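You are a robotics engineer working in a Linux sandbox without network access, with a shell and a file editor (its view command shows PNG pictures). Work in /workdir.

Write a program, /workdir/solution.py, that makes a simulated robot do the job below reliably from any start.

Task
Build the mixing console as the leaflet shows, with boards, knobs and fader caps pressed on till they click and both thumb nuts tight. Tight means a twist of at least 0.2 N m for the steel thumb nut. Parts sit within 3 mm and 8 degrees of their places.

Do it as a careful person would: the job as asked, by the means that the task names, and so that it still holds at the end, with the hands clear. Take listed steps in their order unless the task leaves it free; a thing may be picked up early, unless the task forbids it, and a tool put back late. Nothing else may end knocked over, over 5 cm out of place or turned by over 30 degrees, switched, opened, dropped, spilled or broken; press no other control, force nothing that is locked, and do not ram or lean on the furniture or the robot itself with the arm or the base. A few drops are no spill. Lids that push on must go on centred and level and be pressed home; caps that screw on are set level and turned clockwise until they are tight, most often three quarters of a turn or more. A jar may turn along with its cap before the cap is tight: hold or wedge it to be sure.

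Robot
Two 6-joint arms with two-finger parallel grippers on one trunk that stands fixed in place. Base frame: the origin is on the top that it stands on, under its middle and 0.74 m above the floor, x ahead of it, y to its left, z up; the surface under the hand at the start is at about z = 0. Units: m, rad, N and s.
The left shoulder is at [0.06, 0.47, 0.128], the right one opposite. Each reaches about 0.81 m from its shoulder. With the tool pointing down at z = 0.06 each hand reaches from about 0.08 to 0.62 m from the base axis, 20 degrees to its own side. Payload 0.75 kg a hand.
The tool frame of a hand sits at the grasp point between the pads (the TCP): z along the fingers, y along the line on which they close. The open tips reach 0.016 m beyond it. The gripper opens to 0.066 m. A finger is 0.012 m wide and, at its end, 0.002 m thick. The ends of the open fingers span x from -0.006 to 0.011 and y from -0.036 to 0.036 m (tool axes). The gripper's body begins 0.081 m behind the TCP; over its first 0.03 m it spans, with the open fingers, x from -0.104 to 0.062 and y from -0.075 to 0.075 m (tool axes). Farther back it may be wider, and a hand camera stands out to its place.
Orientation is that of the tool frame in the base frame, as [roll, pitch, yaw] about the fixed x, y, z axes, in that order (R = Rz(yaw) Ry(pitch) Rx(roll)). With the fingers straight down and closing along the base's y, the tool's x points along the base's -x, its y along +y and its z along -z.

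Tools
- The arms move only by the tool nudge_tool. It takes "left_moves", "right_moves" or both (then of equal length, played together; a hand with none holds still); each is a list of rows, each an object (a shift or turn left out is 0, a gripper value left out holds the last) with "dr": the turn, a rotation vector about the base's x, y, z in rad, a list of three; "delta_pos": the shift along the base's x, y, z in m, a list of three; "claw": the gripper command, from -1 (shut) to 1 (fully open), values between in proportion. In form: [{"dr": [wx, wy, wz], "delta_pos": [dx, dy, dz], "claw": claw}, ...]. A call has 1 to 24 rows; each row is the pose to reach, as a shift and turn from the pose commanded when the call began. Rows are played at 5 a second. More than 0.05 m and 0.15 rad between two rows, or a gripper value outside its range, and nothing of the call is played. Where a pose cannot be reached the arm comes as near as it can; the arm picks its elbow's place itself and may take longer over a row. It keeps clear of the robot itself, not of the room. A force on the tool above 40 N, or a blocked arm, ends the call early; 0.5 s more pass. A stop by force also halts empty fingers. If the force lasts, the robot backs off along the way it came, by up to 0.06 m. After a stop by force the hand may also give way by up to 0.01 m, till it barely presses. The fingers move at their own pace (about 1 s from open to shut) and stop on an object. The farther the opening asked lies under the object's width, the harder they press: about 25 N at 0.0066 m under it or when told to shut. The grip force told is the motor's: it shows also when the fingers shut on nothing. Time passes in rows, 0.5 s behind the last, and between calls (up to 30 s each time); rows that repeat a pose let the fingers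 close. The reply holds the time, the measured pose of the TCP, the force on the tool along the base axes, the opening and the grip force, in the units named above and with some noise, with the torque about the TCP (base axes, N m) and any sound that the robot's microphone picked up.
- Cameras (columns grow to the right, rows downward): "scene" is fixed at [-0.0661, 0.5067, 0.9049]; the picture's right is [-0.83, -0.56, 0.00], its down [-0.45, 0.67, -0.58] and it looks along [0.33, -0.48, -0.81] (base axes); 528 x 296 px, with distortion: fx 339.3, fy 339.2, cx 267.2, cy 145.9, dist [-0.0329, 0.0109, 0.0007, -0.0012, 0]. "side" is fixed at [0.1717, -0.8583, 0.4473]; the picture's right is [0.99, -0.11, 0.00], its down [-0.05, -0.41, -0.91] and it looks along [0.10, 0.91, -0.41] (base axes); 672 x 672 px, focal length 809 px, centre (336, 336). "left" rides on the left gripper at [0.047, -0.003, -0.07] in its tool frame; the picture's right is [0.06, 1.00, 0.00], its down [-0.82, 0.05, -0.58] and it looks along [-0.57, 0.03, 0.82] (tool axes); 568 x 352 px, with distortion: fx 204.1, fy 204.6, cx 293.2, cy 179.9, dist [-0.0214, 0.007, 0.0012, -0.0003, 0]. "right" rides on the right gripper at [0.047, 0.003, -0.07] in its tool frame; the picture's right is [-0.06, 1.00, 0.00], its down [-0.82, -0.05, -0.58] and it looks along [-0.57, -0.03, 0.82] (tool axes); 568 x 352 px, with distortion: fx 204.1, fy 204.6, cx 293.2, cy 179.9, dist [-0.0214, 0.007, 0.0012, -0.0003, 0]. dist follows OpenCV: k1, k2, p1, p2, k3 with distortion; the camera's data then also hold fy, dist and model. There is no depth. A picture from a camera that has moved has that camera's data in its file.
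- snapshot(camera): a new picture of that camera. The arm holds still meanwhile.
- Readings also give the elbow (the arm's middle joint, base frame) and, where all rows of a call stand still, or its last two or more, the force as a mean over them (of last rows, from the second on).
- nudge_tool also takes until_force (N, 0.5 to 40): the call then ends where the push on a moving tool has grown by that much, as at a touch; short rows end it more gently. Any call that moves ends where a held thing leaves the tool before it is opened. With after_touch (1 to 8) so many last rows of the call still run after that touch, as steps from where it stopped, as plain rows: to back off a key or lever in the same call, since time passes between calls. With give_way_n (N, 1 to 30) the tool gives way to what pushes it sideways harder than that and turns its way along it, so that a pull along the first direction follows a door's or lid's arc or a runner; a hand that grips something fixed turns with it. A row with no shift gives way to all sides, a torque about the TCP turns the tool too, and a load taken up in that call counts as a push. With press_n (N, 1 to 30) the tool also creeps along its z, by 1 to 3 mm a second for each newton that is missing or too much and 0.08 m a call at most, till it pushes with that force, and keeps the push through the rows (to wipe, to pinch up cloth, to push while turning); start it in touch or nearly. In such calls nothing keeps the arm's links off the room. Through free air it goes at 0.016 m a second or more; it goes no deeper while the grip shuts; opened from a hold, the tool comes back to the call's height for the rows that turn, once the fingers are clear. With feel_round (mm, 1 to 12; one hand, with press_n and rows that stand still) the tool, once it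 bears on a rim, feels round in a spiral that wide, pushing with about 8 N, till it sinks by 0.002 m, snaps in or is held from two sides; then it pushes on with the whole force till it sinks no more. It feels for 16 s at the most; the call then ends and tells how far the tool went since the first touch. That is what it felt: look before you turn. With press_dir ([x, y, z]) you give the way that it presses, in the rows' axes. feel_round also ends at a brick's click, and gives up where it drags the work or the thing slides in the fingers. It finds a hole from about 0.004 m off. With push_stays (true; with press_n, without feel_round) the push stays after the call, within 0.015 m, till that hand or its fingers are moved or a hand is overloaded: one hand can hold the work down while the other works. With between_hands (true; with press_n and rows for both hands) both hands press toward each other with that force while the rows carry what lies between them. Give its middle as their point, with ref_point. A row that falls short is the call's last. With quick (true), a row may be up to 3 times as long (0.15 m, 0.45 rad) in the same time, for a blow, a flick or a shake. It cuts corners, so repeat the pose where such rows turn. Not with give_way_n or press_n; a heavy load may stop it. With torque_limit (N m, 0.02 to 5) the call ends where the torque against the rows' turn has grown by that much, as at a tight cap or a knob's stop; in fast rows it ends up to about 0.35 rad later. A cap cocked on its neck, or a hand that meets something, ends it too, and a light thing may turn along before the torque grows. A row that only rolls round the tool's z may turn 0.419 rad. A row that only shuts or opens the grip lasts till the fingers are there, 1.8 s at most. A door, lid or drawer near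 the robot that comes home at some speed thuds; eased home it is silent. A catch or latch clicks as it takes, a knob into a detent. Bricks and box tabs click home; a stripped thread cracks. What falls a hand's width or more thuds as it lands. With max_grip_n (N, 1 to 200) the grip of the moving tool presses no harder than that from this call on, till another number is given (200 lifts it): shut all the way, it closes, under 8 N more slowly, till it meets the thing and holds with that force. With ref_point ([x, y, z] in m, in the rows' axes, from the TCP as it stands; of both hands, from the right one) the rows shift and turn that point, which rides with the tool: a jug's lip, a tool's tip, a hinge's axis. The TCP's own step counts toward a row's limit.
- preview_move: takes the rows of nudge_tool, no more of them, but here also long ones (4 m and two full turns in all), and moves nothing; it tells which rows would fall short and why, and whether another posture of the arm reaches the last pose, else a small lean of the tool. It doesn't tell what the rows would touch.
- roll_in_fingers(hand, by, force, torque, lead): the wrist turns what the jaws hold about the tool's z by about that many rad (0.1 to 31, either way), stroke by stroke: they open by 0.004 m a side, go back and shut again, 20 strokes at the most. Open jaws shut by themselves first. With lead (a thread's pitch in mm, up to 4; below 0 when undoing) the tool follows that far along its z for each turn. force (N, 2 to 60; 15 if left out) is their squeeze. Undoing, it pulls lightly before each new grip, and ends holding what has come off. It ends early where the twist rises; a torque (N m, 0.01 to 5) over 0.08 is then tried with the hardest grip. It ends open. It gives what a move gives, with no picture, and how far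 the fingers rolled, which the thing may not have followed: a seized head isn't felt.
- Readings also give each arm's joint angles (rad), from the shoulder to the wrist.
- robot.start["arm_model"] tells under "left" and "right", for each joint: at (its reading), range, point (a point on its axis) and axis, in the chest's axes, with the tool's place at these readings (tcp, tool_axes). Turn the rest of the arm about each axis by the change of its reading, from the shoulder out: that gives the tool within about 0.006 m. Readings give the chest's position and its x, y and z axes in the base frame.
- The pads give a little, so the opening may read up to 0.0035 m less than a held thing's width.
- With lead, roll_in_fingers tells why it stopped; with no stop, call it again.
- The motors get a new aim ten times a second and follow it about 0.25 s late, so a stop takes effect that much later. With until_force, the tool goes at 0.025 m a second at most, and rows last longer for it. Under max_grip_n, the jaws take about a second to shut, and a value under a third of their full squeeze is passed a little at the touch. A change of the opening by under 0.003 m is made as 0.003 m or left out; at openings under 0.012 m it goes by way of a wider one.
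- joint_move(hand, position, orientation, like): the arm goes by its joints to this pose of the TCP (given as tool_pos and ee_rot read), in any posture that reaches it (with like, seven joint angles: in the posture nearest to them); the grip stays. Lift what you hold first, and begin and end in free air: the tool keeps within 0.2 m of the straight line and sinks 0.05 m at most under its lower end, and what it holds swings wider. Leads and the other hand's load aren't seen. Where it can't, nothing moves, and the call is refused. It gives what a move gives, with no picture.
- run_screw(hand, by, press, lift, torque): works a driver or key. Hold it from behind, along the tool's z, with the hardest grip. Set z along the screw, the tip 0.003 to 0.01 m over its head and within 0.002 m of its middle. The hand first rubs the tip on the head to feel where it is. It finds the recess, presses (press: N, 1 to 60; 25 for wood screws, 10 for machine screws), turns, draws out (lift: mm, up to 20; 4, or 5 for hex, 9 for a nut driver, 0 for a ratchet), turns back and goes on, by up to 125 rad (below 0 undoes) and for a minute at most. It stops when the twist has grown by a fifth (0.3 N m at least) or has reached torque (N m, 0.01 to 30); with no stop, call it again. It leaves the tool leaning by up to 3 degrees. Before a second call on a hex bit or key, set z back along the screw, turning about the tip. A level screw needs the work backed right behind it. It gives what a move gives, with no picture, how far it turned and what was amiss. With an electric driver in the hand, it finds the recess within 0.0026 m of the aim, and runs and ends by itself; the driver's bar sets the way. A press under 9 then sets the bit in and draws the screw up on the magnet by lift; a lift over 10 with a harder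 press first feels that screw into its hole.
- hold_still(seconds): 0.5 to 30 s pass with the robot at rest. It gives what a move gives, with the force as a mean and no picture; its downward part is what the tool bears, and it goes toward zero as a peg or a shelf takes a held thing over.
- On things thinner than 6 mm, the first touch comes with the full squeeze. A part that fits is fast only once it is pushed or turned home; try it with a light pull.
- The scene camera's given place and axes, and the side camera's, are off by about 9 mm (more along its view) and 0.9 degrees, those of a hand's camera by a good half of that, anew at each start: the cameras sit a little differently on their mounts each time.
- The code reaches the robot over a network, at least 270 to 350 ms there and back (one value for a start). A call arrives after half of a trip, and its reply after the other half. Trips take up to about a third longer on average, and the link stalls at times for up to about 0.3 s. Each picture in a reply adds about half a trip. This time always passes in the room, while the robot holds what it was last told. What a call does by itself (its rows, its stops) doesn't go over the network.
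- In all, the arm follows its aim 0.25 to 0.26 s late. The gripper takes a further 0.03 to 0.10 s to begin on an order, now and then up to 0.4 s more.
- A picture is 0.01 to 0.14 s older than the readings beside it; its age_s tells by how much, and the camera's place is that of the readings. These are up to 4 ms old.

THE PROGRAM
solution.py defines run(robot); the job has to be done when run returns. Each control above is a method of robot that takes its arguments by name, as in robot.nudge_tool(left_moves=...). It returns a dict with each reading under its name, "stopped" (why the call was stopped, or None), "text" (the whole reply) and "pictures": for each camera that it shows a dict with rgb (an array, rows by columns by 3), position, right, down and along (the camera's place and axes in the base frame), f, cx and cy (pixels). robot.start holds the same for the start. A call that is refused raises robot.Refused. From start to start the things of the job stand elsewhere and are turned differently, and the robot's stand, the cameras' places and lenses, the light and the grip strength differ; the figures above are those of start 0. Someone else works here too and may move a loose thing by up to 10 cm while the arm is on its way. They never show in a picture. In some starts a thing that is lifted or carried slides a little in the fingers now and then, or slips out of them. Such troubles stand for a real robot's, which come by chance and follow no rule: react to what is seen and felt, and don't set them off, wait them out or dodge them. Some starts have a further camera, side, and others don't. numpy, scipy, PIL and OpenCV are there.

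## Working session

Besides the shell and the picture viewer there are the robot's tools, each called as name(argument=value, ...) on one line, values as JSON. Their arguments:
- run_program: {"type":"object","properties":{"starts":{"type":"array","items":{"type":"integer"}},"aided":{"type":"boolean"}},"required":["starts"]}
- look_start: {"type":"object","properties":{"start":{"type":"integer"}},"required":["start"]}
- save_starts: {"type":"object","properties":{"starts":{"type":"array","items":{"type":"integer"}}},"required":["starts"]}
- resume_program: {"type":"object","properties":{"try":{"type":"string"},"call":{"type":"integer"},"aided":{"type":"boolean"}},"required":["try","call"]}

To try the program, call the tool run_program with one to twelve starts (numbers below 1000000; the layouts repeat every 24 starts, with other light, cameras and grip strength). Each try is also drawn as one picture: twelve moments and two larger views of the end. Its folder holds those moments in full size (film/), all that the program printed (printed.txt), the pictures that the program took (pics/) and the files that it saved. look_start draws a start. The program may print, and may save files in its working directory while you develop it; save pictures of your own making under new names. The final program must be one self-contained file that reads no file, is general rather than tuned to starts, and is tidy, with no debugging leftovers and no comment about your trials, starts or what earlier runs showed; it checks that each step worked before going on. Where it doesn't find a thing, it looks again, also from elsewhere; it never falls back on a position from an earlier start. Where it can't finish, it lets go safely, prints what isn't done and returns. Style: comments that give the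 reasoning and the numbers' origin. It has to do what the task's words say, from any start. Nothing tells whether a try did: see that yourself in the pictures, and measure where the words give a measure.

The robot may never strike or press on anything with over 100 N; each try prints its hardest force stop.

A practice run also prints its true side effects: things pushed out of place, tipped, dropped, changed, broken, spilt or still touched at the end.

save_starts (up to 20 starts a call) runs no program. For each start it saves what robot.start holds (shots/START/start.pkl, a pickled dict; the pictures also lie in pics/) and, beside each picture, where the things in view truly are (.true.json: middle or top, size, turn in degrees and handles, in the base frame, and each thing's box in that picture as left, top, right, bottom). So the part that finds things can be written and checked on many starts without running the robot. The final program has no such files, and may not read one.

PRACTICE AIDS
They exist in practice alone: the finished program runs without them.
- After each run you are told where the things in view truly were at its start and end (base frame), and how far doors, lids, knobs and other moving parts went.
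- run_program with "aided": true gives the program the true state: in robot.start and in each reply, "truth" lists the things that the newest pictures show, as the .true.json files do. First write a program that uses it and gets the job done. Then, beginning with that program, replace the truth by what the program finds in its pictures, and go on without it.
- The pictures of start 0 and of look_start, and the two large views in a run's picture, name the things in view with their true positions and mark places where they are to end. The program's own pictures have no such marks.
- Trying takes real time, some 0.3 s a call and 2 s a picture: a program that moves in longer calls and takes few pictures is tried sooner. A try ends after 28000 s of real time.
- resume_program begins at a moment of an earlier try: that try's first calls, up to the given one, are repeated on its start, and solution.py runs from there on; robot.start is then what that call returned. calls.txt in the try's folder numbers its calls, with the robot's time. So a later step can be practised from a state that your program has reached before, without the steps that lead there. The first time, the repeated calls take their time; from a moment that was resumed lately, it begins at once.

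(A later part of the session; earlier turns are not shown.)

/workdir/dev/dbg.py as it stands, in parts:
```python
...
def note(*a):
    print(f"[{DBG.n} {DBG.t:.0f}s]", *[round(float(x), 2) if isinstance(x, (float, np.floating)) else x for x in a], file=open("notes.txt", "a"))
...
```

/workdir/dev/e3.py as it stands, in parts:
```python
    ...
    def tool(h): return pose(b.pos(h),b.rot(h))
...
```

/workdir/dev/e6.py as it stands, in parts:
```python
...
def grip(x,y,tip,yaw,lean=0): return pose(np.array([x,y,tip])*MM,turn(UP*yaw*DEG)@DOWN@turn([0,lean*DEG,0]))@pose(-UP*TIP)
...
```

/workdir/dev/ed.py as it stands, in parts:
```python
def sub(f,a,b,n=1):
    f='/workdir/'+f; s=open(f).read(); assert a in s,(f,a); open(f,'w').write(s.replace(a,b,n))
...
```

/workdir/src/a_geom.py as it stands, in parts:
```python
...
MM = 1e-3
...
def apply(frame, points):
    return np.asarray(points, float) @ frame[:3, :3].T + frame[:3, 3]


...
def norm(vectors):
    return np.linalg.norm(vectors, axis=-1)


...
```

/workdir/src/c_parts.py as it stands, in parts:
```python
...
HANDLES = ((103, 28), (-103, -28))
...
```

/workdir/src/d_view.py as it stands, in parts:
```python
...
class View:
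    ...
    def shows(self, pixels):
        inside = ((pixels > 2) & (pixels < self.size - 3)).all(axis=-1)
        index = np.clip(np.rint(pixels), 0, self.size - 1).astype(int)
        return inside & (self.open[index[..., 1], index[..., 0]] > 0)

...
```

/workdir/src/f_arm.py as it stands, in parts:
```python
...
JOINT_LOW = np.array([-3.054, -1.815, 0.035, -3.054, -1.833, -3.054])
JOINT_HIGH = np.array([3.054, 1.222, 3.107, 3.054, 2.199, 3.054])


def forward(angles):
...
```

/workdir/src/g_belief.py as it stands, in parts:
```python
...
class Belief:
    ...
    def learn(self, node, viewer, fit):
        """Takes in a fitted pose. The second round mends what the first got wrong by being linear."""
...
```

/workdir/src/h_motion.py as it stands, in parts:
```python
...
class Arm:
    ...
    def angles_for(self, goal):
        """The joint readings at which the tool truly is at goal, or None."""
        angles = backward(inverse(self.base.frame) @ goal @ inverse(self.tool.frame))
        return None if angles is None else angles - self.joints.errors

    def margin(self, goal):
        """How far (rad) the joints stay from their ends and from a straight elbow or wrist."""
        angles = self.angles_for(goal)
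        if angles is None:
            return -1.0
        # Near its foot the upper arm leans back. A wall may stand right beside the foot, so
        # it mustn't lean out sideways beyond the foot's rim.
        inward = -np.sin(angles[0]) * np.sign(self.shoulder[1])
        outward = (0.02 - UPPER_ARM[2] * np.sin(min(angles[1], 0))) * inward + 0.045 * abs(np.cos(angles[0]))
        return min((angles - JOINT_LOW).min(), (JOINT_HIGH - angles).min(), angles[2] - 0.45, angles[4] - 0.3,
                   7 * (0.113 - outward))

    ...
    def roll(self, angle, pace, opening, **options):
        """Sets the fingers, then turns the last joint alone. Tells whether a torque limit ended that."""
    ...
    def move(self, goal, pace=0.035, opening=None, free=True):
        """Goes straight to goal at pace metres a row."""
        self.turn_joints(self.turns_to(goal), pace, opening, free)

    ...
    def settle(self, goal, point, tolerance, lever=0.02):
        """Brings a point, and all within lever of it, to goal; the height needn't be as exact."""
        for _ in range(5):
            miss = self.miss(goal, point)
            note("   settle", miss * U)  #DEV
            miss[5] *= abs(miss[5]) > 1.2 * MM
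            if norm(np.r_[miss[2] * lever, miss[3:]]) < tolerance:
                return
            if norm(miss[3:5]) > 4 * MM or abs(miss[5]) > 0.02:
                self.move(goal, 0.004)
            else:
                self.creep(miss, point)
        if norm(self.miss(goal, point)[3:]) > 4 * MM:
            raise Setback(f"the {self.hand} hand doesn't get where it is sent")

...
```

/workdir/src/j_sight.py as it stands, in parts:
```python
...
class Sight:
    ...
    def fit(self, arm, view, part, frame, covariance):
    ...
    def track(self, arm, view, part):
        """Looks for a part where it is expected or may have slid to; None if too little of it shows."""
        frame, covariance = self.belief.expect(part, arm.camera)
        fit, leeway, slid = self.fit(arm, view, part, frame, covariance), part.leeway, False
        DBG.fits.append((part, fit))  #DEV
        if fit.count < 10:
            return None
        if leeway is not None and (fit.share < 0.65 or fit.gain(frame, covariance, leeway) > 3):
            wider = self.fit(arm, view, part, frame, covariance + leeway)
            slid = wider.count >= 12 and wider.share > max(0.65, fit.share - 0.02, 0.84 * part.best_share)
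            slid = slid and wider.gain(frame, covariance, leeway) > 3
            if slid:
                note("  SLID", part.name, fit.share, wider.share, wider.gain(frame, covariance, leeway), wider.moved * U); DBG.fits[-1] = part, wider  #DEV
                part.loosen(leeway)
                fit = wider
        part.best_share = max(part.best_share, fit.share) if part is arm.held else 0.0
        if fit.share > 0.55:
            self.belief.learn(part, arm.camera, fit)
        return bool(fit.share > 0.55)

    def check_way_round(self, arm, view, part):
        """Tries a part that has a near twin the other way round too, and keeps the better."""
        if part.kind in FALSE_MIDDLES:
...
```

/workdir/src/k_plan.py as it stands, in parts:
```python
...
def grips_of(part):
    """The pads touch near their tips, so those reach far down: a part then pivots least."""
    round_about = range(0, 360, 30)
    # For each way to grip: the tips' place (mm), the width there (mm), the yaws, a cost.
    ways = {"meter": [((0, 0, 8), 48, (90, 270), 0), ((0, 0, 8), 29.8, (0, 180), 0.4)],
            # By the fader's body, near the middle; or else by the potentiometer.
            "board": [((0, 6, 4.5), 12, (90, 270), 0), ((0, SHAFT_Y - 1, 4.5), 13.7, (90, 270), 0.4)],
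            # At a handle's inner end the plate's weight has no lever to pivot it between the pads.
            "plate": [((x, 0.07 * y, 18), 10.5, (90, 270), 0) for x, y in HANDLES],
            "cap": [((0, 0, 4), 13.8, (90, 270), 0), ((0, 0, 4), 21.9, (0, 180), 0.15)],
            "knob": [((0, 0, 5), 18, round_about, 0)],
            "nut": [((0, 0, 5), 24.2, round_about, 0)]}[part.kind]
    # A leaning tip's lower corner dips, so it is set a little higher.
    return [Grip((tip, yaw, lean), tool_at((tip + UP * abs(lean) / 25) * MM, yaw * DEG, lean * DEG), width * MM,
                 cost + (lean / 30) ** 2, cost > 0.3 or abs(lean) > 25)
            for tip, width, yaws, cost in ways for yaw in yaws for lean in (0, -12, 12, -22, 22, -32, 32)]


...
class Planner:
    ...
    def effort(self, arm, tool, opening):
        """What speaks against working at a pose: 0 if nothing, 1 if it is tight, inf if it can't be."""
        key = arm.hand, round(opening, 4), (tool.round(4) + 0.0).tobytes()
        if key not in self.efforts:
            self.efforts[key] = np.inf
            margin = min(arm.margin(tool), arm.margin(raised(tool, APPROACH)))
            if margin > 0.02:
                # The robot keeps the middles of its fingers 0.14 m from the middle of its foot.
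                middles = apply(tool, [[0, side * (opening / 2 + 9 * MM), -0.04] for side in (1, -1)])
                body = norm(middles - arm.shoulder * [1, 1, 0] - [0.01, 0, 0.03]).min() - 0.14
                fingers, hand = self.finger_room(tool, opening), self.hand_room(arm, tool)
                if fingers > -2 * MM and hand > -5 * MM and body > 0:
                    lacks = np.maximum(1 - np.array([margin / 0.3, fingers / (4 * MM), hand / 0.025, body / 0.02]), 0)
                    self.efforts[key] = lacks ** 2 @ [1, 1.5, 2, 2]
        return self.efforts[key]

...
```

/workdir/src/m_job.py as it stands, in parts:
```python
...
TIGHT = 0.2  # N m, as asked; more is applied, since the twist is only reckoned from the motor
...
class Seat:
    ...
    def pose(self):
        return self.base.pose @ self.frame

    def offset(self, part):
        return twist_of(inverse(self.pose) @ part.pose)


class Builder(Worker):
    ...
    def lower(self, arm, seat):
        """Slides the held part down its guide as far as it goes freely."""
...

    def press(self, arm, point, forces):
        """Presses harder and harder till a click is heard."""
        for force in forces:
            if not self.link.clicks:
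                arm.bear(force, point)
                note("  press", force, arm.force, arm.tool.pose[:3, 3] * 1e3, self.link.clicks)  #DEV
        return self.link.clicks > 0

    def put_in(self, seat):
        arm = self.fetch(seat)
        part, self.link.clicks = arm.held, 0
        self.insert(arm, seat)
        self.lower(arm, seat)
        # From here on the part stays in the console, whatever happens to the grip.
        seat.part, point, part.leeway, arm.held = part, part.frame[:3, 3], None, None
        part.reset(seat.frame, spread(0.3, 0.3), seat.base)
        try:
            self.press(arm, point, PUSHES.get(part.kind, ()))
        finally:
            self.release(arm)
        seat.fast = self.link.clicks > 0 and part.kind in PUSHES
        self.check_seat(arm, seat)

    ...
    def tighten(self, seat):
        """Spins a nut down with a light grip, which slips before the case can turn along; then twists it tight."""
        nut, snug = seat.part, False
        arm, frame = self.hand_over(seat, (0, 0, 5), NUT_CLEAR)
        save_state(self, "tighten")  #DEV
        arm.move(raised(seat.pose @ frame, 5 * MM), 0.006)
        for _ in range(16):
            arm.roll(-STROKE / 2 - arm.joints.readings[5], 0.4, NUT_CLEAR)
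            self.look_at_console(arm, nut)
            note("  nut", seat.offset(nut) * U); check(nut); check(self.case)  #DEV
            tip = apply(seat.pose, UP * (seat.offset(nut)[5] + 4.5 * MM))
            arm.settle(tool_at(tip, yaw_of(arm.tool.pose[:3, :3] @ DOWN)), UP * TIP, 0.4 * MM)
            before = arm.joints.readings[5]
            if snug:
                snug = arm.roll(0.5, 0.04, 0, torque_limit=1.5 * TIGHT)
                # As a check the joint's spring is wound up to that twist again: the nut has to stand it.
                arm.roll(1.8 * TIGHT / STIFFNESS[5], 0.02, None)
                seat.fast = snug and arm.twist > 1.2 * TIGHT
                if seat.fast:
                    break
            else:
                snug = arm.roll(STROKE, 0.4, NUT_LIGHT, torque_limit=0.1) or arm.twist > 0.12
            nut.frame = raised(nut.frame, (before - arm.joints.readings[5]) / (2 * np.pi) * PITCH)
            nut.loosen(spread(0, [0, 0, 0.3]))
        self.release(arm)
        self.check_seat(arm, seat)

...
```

```bash
cd /workdir && cat src/d_view.py dev/dbg.py dev/ed.py nt mockall; cat dev/x1.py
```

```text
# ---------------------------------------------------------------------------
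# Fitting a shape's edges to a picture.
# ---------------------------------------------------------------------------

# Brightness and two colour differences. Colour counts more, since shadows
# change little but the brightness.
OPPONENT = np.array([[0.33, 0.34, 0.33], [0.8, -0.8, 0.0], [0.45, 0.45, -0.9]], np.float32)


class View:
    """One picture with its lens. Points are given in the camera's frame."""

    def __init__(self, picture):
        self.rgb = np.asarray(picture["rgb"], np.uint8)
        self.size = np.array(self.rgb.shape[1::-1])
        self.focal = np.array([picture["f"], picture.get("fy", picture["f"])])
        self.centre = np.array([picture["cx"], picture["cy"]]) - 0.5  # counted from a pixel's middle
        self.dist = np.array(picture.get("dist", np.zeros(5)), float)
        self.smooth = cv2.GaussianBlur(self.rgb.astype(np.float32), (0, 0), 0.7)
        self.open = np.ones(self.rgb.shape[:2], np.uint8)  # 0 where the fingers are

    def project(self, points):
        depth = np.maximum(points[..., 2], 1e-3)
        x, y = np.clip(points[..., 0] / depth, -3, 3), np.clip(points[..., 1] / depth, -3, 3)
        k1, k2, p1, p2, k3 = self.dist
        r2 = x * x + y * y
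        gain = 1 + r2 * (k1 + r2 * (k2 + r2 * k3))
        bent = np.stack([x * gain + 2 * p1 * x * y + p2 * (r2 + 2 * x * x),
                         y * gain + 2 * p2 * x * y + p1 * (r2 + 2 * y * y)], axis=-1)
        return bent * self.focal + self.centre

    def rays(self, pixels):
        flat = (np.asarray(pixels, float).reshape(-1, 1, 2) - self.centre) / self.focal
        flat = cv2.undistortPoints(flat, np.eye(3), self.dist).reshape(-1, 2)
        return np.c_[flat, np.ones(len(flat))]

    def shows(self, pixels):
        inside = ((pixels > 2) & (pixels < self.size - 3)).all(axis=-1)
        index = np.clip(np.rint(pixels), 0, self.size - 1).astype(int)
        return inside & (self.open[index[..., 1], index[..., 0]] > 0)

    def colours(self, pixels):
        """Colours at a two-dimensional array of pixel positions."""
        return cv2.remap(self.smooth, pixels.astype(np.float32), None, cv2.INTER_LINEAR,
                         borderMode=cv2.BORDER_REPLICATE)


def cast_all(bodies, rays, background):
    """Casts rays from the camera at (shape, pose in the camera's frame) pairs."""
    depth, colour = np.full(len(rays), np.inf), np.tile(np.asarray(background, float), (len(rays), 1))
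    for shape, frame in bodies:
        near, tint = shape.cast(inverse(frame)[:3, 3], rays @ frame[:3, :3])
        closer = near < depth
        depth[closer], colour[closer] = near[closer], tint[closer]
    return depth, colour


class Trace:
    """Edge points of a body that a view should show, and the colours on their two sides."""

    def __init__(self, points, along, before, after, solid, shiny=False):
        self.points, self.along, self.shiny = points, along, shiny
        self.weights = np.bincount(solid)[solid] ** -0.5  # so that small details count beside long edges
        self.step, self.brightness = (after - before) @ OPPONENT.T, (after + before).mean(axis=1) / 2
        self.contrast = np.full(len(points), 50.0) if shiny else norm(self.step)

    def __len__(self):
        return len(self.points)

    def locate(self, view, frame):
        """The points' pixels, and unit vectors across the edges."""
        pixels = view.project(apply(frame, self.points))
        step = view.project(apply(frame, self.points + 0.1 * MM * self.along)) - pixels
        return pixels, np.c_[-step[:, 1], step[:, 0]] / np.maximum(norm(step), 1e-9)[:, None]

    def slopes(self, view, frame, pixels, across):
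        """How far each edge moves across itself (pixels) with a change of the body's pose."""
        moved = view.project(apply(frame, self.points[None] + 1e-5 * np.eye(3)[:, None]))
        shift = ((moved - pixels) * across).sum(axis=2).T / 1e-5
        return np.c_[np.cross(self.points, shift), shift]


def trace(view, shape, frame, others, background, gap=3.0):
    """Picks the visible edges with some contrast, a point about every gap pixels."""
    points, along, solid, number = shape.edges(inverse(frame)[:3, 3])
    seen = apply(frame, points)
    pixels = view.project(seen)
    step = view.project(apply(frame, points + MM * along)) - pixels
    stride = np.maximum(1, np.rint(gap / np.maximum(norm(step), 0.01))).astype(int)
    keep = np.flatnonzero((number % stride == stride // 2) & (seen[:, 2] > 0.02) & view.shows(pixels))
    bodies = [(shape, frame)] + list(others)
    if len(keep):
        depth, _ = cast_all(bodies, seen[keep], background)
        keep = keep[(1 - depth) * norm(seen[keep]) < 0.4 * MM]
    if not len(keep):
        return Trace(*np.zeros((4, 0, 3)), keep)
    across = np.c_[-step[keep, 1], step[keep, 0]] / np.maximum(norm(step[keep]), 1e-9)[:, None]
    # A face narrower than the blur has no edge of its own, so each side has to
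    # keep its colour for two pixels.
    beside = pixels[keep] + np.array([-2.0, -0.6, 0.6, 2.0])[:, None, None] * across
    colour = cast_all(bodies, view.rays(beside), background)[1].reshape(4, -1, 3)
    if shape.gloss is not None:
        glare = np.clip((view.colours(beside[[0, 0, 3, 3]]).min(axis=2) - 100) / 130, 0, 0.9)
        colour += (glare * (colour == shape.gloss).all(axis=2))[..., None] * (245 - colour)
    change = norm(np.diff(colour, axis=0) @ OPPONENT.T)
    clear = (change[1] > (1 if shape.shiny else 36)) & (np.maximum(change[0], change[2]) < 0.6 * change[1])
    keep = keep[clear]
    return Trace(points[keep], along[keep], colour[1][clear], colour[2][clear], solid[keep], shape.shiny)


def edge_candidates(view, edges, pixels, across, reach):
    """Searches across each edge for steps of the expected colours.

    Returns up to three offsets (pixels) for each point, and their worth from 0 to 1.
    """
    offsets = np.arange(-reach - 2, reach + 2.25, 0.5)
    line = pixels[:, None] + offsets[None, :, None] * across[:, None]
    profile = view.colours(line) @ OPPONENT.T
    slope, contrast = profile[:, 4:] - profile[:, :-4], edges.contrast[:, None]
    match = norm(slope) if edges.shiny else (slope * edges.step[:, None]).sum(axis=2) / contrast
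    low, mid, high = match[:, :-2], match[:, 1:-1], match[:, 2:]
    # In a shadow both sides are darker, and so the step is smaller.
    light = (profile[:, 3:-3, 0] + 10) / (edges.brightness[:, None] + 10)
    strength = np.clip(mid / (0.4 * contrast * np.clip(light, 0.5, 1.2)), 0, 1)
    likeness = np.clip(mid / (norm(slope[:, 1:-1]) + 1e-6), 0, 1)
    worth = (strength * likeness) ** 2 * ((mid > low) & (mid >= high) & (mid > 4))
    worth = worth * view.shows(line[:, 3:-3])
    best = np.argsort(-worth, axis=1)[:, :3]
    low, mid, high, worth = (np.take_along_axis(a, best, axis=1) for a in (low, mid, high, worth))
    fraction = np.clip(0.5 * (high - low) / np.maximum(2 * mid - low - high, 1e-6), -0.5, 0.5)
    return offsets[3:-3][best] + 0.5 * fraction, worth


EDGE_NOISE = 1.0  # pixels; more than one point's scatter, as neighbours err together


class Fit:
    """A body's pose in the camera's frame, and how well the picture bears it out."""

    def __init__(self, frame, information=None, pull=None, share=0.0, count=0):
        self.frame = frame
        self.information, self.pull = information, pull  # the edges' normal equations there
        self.share, self.count = share, count  # share of the count of edge points that match
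        self.inexact = spread(0.08, 0.12)  # what all edges may have wrong together

    def evidence(self, prior, covariance):
        """How well a prior explains the edges, as the logarithm of a likelihood."""
        covariance = covariance + self.inexact
        pull = self.pull - self.information @ twist_of(inverse(self.frame) @ prior)
        narrowing = np.eye(6) + self.information @ covariance
        return (pull @ covariance @ np.linalg.solve(narrowing, pull) - np.linalg.slogdet(narrowing)[1]) / 2

    def gain(self, prior, covariance, leeway):
        """How much better the edges are explained if the body has slid."""
        return self.evidence(prior, covariance + leeway) - self.evidence(prior, covariance)


def fit_edges(view, make_trace, start, prior, covariance, reaches):
    """Moves a body from start till its edges lie on the picture's.

    Each point may belong to any step near it or to none; the tolerance shrinks
    as the pose settles. The prior holds what the picture can't tell.
    """
    frame, stiffness = start, np.linalg.inv(covariance)
    for reach in reaches:
        edges = make_trace(frame)
        if len(edges) < 6:
            return Fit(frame)
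        pixels, across = edges.locate(view, frame)
        slopes = edges.slopes(view, frame, pixels, across)
        offsets, worth = edge_candidates(view, edges, pixels, across, reach)
        back = stiffness @ twist_of(inverse(frame) @ prior)
        change = np.zeros(6)
        for tolerance in np.geomspace(0.6 * reach, max(0.45, 0.12 * reach), 7):
            miss = offsets - (slopes @ change)[:, None]
            belief = worth * np.exp(-0.5 * (miss / tolerance) ** 2)
            belief /= belief.sum(axis=1, keepdims=True) + 0.15
            noise = max(EDGE_NOISE, tolerance) ** 2
            information = (slopes.T * belief.sum(axis=1)) @ slopes / noise
            pull = slopes.T @ (belief * offsets).sum(axis=1) / noise
            change = np.linalg.solve(information + stiffness, pull + back)
        frame = frame @ twist(change)
    matched = ((np.abs(miss) < 1.0) & (worth > 0.12)).any(axis=1)
    share = np.average(matched, weights=edges.weights)
    result = Fit(frame, information, pull - information @ change, share, len(edges))  #DEV
    result.dev = dict(edges=edges, matched=matched); return result  #DEV
    return Fit(frame, information, pull - information @ change, share, len(edges))


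def best_guess(view, edges, frame, changes, width):
    """Of many changes of a pose, the one with the right colours width pixels beside its edges."""
    pick = np.unique(np.linspace(0, len(edges) - 1, 70).astype(int))
    turns = frame[:3, :3] @ turn(changes[:, :3])
    seen = edges.points[pick] @ turns.transpose(0, 2, 1) + apply(frame, changes[:, 3:])[:, None]
    pixels = view.project(seen.astype(np.float32))
    across = edges.locate(view, frame)[1][pick] * width
    step = (view.colours(pixels + across) - view.colours(pixels - across)) @ OPPONENT.T
    contrast = edges.contrast[pick]
    match = norm(step) if edges.shiny else np.maximum((step * edges.step[pick]).sum(axis=2) / contrast, 0)
    score = np.minimum(match / (0.35 * contrast), 1) * (match / (norm(step) + 1e-6)) ** 2
    return frame @ twist(changes[np.argmax((score * view.shows(pixels)).sum(axis=1))])


GUESSES = np.vstack([np.zeros(6), np.random.default_rng(0).normal(size=(899, 6))])


def search(view, make_trace, frame, covariance):
    """Tries poses all over what the covariance allows, then closer round the best one."""
    scales, axes = np.linalg.eigh(covariance)
    root = axes * np.sqrt(np.maximum(scales, 0))
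    for _ in range(4):
        edges = make_trace(frame)
        if len(edges) < 6:
            break
        doubt = np.percentile(norm(edges.slopes(view, frame, *edges.locate(view, frame)) @ root), 75)
        if doubt < 1.8:
            break
        guesses = GUESSES[:int(np.clip(15 * doubt ** 2, 100, len(GUESSES)))]
        frame = best_guess(view, edges, frame, 1.3 * guesses @ root.T, np.clip(0.45 * doubt, 1.5, 7))
        root = root * 0.4
    return frame



# ---- development helpers ----
import os, pickle, time, traceback, io, sys, json, types
np.set_printoptions(precision=1, suppress=True, linewidth=220)
cv2.setNumThreads(1)
U = np.r_[[1 / DEG] * 3, [1e3] * 3]
class DBG: tried = collections.deque(maxlen=200); n = 0; truth = None; t = 0; fits = []; cands = []; moves = []; stop_at = None; setbacks = 0; limit = 3
def note(*a):
    print(f"[{DBG.n} {DBG.t:.0f}s]", *[round(float(x), 2) if isinstance(x, (float, np.floating)) else x for x in a], file=open("notes.txt", "a"))
def show(view, sc=2):
    im = cv2.resize(view.rgb, None, fx=sc, fy=sc, interpolation=cv2.INTER_CUBIC)
    for p, f in DBG.fits:
        if not hasattr(f, 'dev'): continue
        px, ac = f.dev['edges'].locate(view, f.frame)
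        for p, m in zip(px, f.dev['matched']): cv2.circle(im, tuple(int(v) for v in np.rint(((p + .5) * sc - .5) * 8)), 7, (0, 255, 255) if m else (255, 0, 255), -1, cv2.LINE_AA, 3)
    os.makedirs('ov', exist_ok=True); cv2.imwrite(f'ov/{DBG.n}.jpg', im[..., ::-1])
    note('  look', *[f"{p.name} {f.share:.2f}/{f.count} {norm(f.moved[3:]) * 1e3:.1f};" for p, f in DBG.fits if f.count])
    if DBG.cands: note('  cands', *[f"{n} {s:.2f}/{sh:.2f}/{c} {at * 100};" for n, s, sh, c, at in DBG.cands])
    DBG.fits, DBG.cands = [], []
class Spy:
    def __init__(s, robot): s.r = robot; s.start = robot.start; s.Refused = robot.Refused; DBG.truth = robot.start.get('truth')
    def __getattr__(s, name):
        def f(**k):
            r = getattr(s.r, name)(**k); DBG.n += 1; DBG.t = r.get('time_s', DBG.t)
            if r.get('truth'): DBG.truth = r['truth']
            with open('log.pk', 'ab') as o: pickle.dump((DBG.n, name, k, r), o)
            return r
        return f
def kind_of(n):
    for k, v in (('case', 'case'), ('face', 'plate'), ('board', 'board'), ('meter', 'meter'), ('cap', 'cap'), ('knob', 'knob'), ('nut', 'nut')):
        if k in n: return v, (n.split()[0] if v in ('board', 'cap') else None)
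def true_pose(t):
    T = pose([t['centre'][0], t['centre'][1], t['foot_top_z'][0]], yaw=t['yaw'] * DEG)
    return T @ pose([0, -.0015, 0]) if 'case' in t['name'] else T
def check(part, tag=''):
    if not DBG.truth: return
    c = apply(part.pose, part.shape.centre + ([0, .0015, 0] if part.kind == 'case' else 0))
    T = [t for t in DBG.truth if kind_of(t['name']) == (part.kind, part.colour)]
    if not T: return
    t = min(T, key=lambda t: norm(t['centre'] - c))
    note('  CHECK', tag, part.name, 'est', c * 1e3, 'true-est', (t['centre'] - c) * 1e3, 'yaw', yaw_of(part.pose) / DEG, t['yaw'], 'tilt', tilt_of(part.pose) / DEG, t['tilt'])
def said(r):
    keys = ('time_s', 'left_', 'right_', 'chest', 'left joints', 'right joints')
    note('  SAID', r['stopped'], '|', ' / '.join(l for l in r['text'].split('\n') if l and not l.startswith(keys))[:600], {k: v for k, v in r.items() if not k.startswith(keys) and k not in ('text', 'pictures', 'truth', 'stopped')})
def trail(a, r):
    if r['stopped'] or r.get('heard') or 'short' in r['text']: said(r)
class Pk(pickle.Pickler):
    def persistent_id(s, o):
        if type(o) is Spy: return 'robot'
        if isinstance(o, type) and globals().get(o.__name__) is o and o is not Rotation: return o.__name__
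class Stop(BaseException): pass
def save_state(job, tag):
    os.makedirs('st', exist_ok=True)
    with open(f'st/{DBG.n}.pk', 'wb') as f: Pk(f).dump(job)
    open('/workdir/states.txt', 'a').write(json.dumps([DBG.t, DBG.last, os.getcwd(), DBG.n, tag]) + '\n')
    pickle.dump(DBG.moves, open('moves.pk', 'wb'))
    DBG.setbacks += tag == 'setback'
    if tag == DBG.stop_at or DBG.setbacks > DBG.limit: raise Stop()
def load_state(path, robot):
    class Un(pickle.Unpickler):
        def persistent_load(s, i): return robot if i == 'robot' else globals()[i]
    return Un(open(path, 'rb')).load()
def run(robot):
    robot = Spy(robot); DBG.last = None; cfg = json.load(open('/workdir/cfg.json')); DBG.stop_at = cfg.get('stop_at'); DBG.limit = cfg.get('limit', 3)
    pickle.dump(robot.start, open('start.pk', 'wb'))
    try:
        if robot.start.get('time_s', 1) > 0.5:
            job = load_state(cfg['state'], robot); DBG.n = int(os.path.basename(cfg['state'])[:-3]); exec(cfg.get('fix', ''), dict(globals(), job=job))
        else: job = Builder(robot)
        if hasattr(type(robot.r), 'mock'): robot.r.mock(job, globals())
        job.build()
    except Stop: pass
    except Exception: note('CRASH', traceback.format_exc()); print('CRASH', traceback.format_exc()[-300:])
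    note('END cpu', time.process_time()); pickle.dump(DBG.moves, open('moves.pk', 'wb'))
Part.last = None
def sub(f,a,b,n=1):
    f='/workdir/'+f; s=open(f).read(); assert a in s,(f,a); open(f,'w').write(s.replace(a,b,n))
def between(f,a,z,b):
    f='/workdir/'+f; s=open(f).read(); i=s.index(a); j=s.index(z,i) if z else len(s); open(f,'w').write(s[:i]+b+s[j:])
#!/bin/bash
# nt run.start from to [grep pattern] : notes between two call numbers
d=$(ls -d /workdir/runs/$(printf %03d ${1%%.*})_start${1##*.}); awk -v a=$2 -v b=$3 '/^\[/{n=substr($1,2)+0} n>=a&&n<=b' $d/notes.txt | grep -E "${4:-.}" | sed -E 's/^\[([0-9]+) [0-9]+s\] +/\1 /; s/ +/ /g; s/\[ /[/g; s/ \]/]/g' | cut -c1-${W:-200}
#!/bin/bash
cd /workdir/dev; python3 mock.py 0 1 2 3 4 5 6 7 8 9 10 11 > /tmp/m1.txt & python3 mock.py 12 13 14 15 16 17 18 19 20 21 22 23 > /tmp/m2.txt; wait
cat /tmp/m1.txt /tmp/m2.txt | uniq | tr '\n' ' ' | sed -E "s/The console is built. */ok /g; s/ [0-9]+s cpu [0-9]+ relays//g; s/'//g; s/routes ([0-9]*)/r\1 |/g" | cut -c1-2500; echo
p=job.plate; arm=job.arms[0]
home=p.pose
for z,y,lean in VARS:
    best=None
    for yaw in (90,270):
        g=Grip((z,y,lean,yaw),tool_at(np.array([-103,y,z])*MM,yaw*DEG,(lean if yaw==90 else -lean)*DEG),.0105,0,False)
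        a=arm.angles_for(p.pose@g.frame)
        if best is None or abs(a[5])<best[0]: best=abs(a[5]),g
    g=best[1]
    job.travel(arm,p.pose@g.frame); job.inspect(arm,p)
    try: job.pick(p,Plan(0,arm,g,.0245,0))
    except Setback as e: note('X fail',e)
    if not arm.held: continue
    out=[]
    for f in (200,20,14,10,7):
        arm.send([np.r_[0,0,0,0,0,h] for h in (0,0,0,.02,0,0)],0,max_grip_n=f)
        if arm.opening<.005: out.append('lost'); break
        p.loosen(p.leeway); p.best_share=0; job.sight.look(arm,[p])
        out.append((f,(twist_of(p.frame@g.frame)*U)[[0,1,5]],round(arm.opening*1e3,1),[t['tilt'] for t in DBG.truth if 'face' in t['name']]))
    note('X',z,y,lean,round(arm.margin(p.pose@g.frame),2),*out)
    arm.send([np.zeros(6)],0,max_grip_n=200)
    arm.move(raised(p.source@g.frame,-.001),.005,free=False); p.lay_down(p.pose,3,2); job.release(arm)
raise Stop()
```

```bash
cd /workdir && cp -r src old/src_ctx7 && cd dev && python3 - <<'E'
from ed import *
sub('src/k_plan.py','''            # At a handle's inner end the plate's weight has no lever to pivot it between the pads.
            "plate": [((x, 0.07 * y, 18), 10.5, (90, 270), 0) for x, y in HANDLES],''','''            # At a handle's inner post the plate's weight has no lever to pivot it between the pads.
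            "plate": [((x, 0, 9), 10.5, (90, 270), 0) for x, _ in HANDLES],''')
sub('src/k_plan.py','''                    lacks = np.maximum(1 - np.array([margin / 0.3, fingers / (4 * MM), hand / 0.025, body / 0.02]), 0)
                    self.efforts[key] = lacks ** 2 @ [1, 1.5, 2, 2]''','''                    bend = arm.angles_for(tool)[2] - LEAST_BEND  # a nearly straight elbow moves in jumps
                    rooms = np.array([margin / 0.3, bend / 0.6, fingers / (4 * MM), hand / 0.025, body / 0.02])
                    self.efforts[key] = np.maximum(1 - rooms, 0) ** 2 @ [1, 4, 1.5, 2, 2]''')
sub('src/h_motion.py','angles[2] - 0.45, angles[4] - 0.3,','angles[2] - LEAST_BEND, angles[4] - 0.3,')
sub('src/f_arm.py','JOINT_HIGH = np.array([3.054, 1.222, 3.107, 3.054, 2.199, 3.054])\n','JOINT_HIGH = np.array([3.054, 1.222, 3.107, 3.054, 2.199, 3.054])\nLEAST_BEND = 0.45  # of the elbow, which is straight at 0.2\n')
sub('src/h_motion.py','''        if norm(self.miss(goal, point)[3:]) > 4 * MM:
            raise''','''        if norm(self.miss(goal, point)[3:5]) > 7 * MM:  # half the width of the smallest part
            raise''')
sub('src/j_sight.py','''        if fit.share > 0.55:
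            self.belief.learn(part, arm.camera, fit)
        return bool(fit.share > 0.55)
''','''        if fit.share > 0.55:
            self.belief.learn(part, arm.camera, fit)
            return True
        # The hand's shadow spoils some edges of what is close to it.
        return None if fit.share > 0.4 and not part.loose else False
''')
sub('src/j_sight.py','None if too little of it shows."""','None if the picture can\'t tell."""')
sub('src/m_job.py','''    def press(self, arm, point, forces):''','''    def rub_in(self, arm, seat):
        """The faceplate has 1 mm of play between the cheeks. Rubbed to and fro, an end that lies on one slips in."""
        part = arm.held
        away = -np.sign(part.grip.frame[0, 3])
        for width in (2, 3, 4):
            for shift in (width, -width, 0):
                miss = apply(seat.pose, np.array([away * shift, 0, -2]) * MM) - part.place
                arm.move(pose(miss) @ arm.tool.pose, 0.0025, free=False)
                note("  rub", shift, seat.offset(part) * U, arm.force)  #DEV
            if seat.offset(part)[5] < 0.5 * MM:
                return

    def press(self, arm, point, forces):''')
sub('src/m_job.py','''        self.lower(arm, seat)
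        # From here''','''        self.lower(arm, seat)
        if part is self.plate:
            self.rub_in(arm, seat)
        # From here''')
sub('src/m_job.py','nut, snug = seat.part, False','nut, snug, proofs = seat.part, False, 0')
sub('src/m_job.py','''                snug = arm.roll(0.5, 0.04, 0, torque_limit=1.5 * TIGHT)
''','''                stopped = arm.roll(0.5, 0.04, 0, torque_limit=1.5 * TIGHT)
''')
sub('src/m_job.py','''                seat.fast = snug and arm.twist > 1.2 * TIGHT
''','''                # A weak grip slips just short of the limit. Then the twist has to show in two strokes.
                proofs += (1 + stopped) * (arm.twist > 1.2 * TIGHT)
                snug, seat.fast = arm.twist > 0.75 * TIGHT, proofs >= 2
''')
E
cd .. && ./mk '{"limit":5}' && ./mockall
```

```text
0 ok [744 [rb, n] r2 | 1 ok [523 [] r3 | 2 ok [551 [rb] r4 | 3 ok [525 [] r2 | 4 ok [583 [rb, bb, n] r3 | 5 ok [562 [rb, n] r2 | 6 ok [552 [n] r5 | 7 ok [523 [] r2 | 8 ok [570 [rb, n] r4 | 9 ok [598 [m, rb, n] r7 | 10 ok [548 [n] r2 | 11 ok [541 [n] r2 | 12 ok [549 [n] r3 | 13 ok [523 [] r3 | 14 ok [525 [] r2 | 15 ok [544 [n] r2 | 16 ok [544 [n] r3 | 17 ok [529 [] r3 | 18 ok [519 [] r2 | 19 ok [566 [rb, n] r4 | 20 ok [581 [rb, n] r7 | 21 ok [526 [] r2 | 22 ok [565 [rb, n] r3 | 23 ok [537 [] r7 | 
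```

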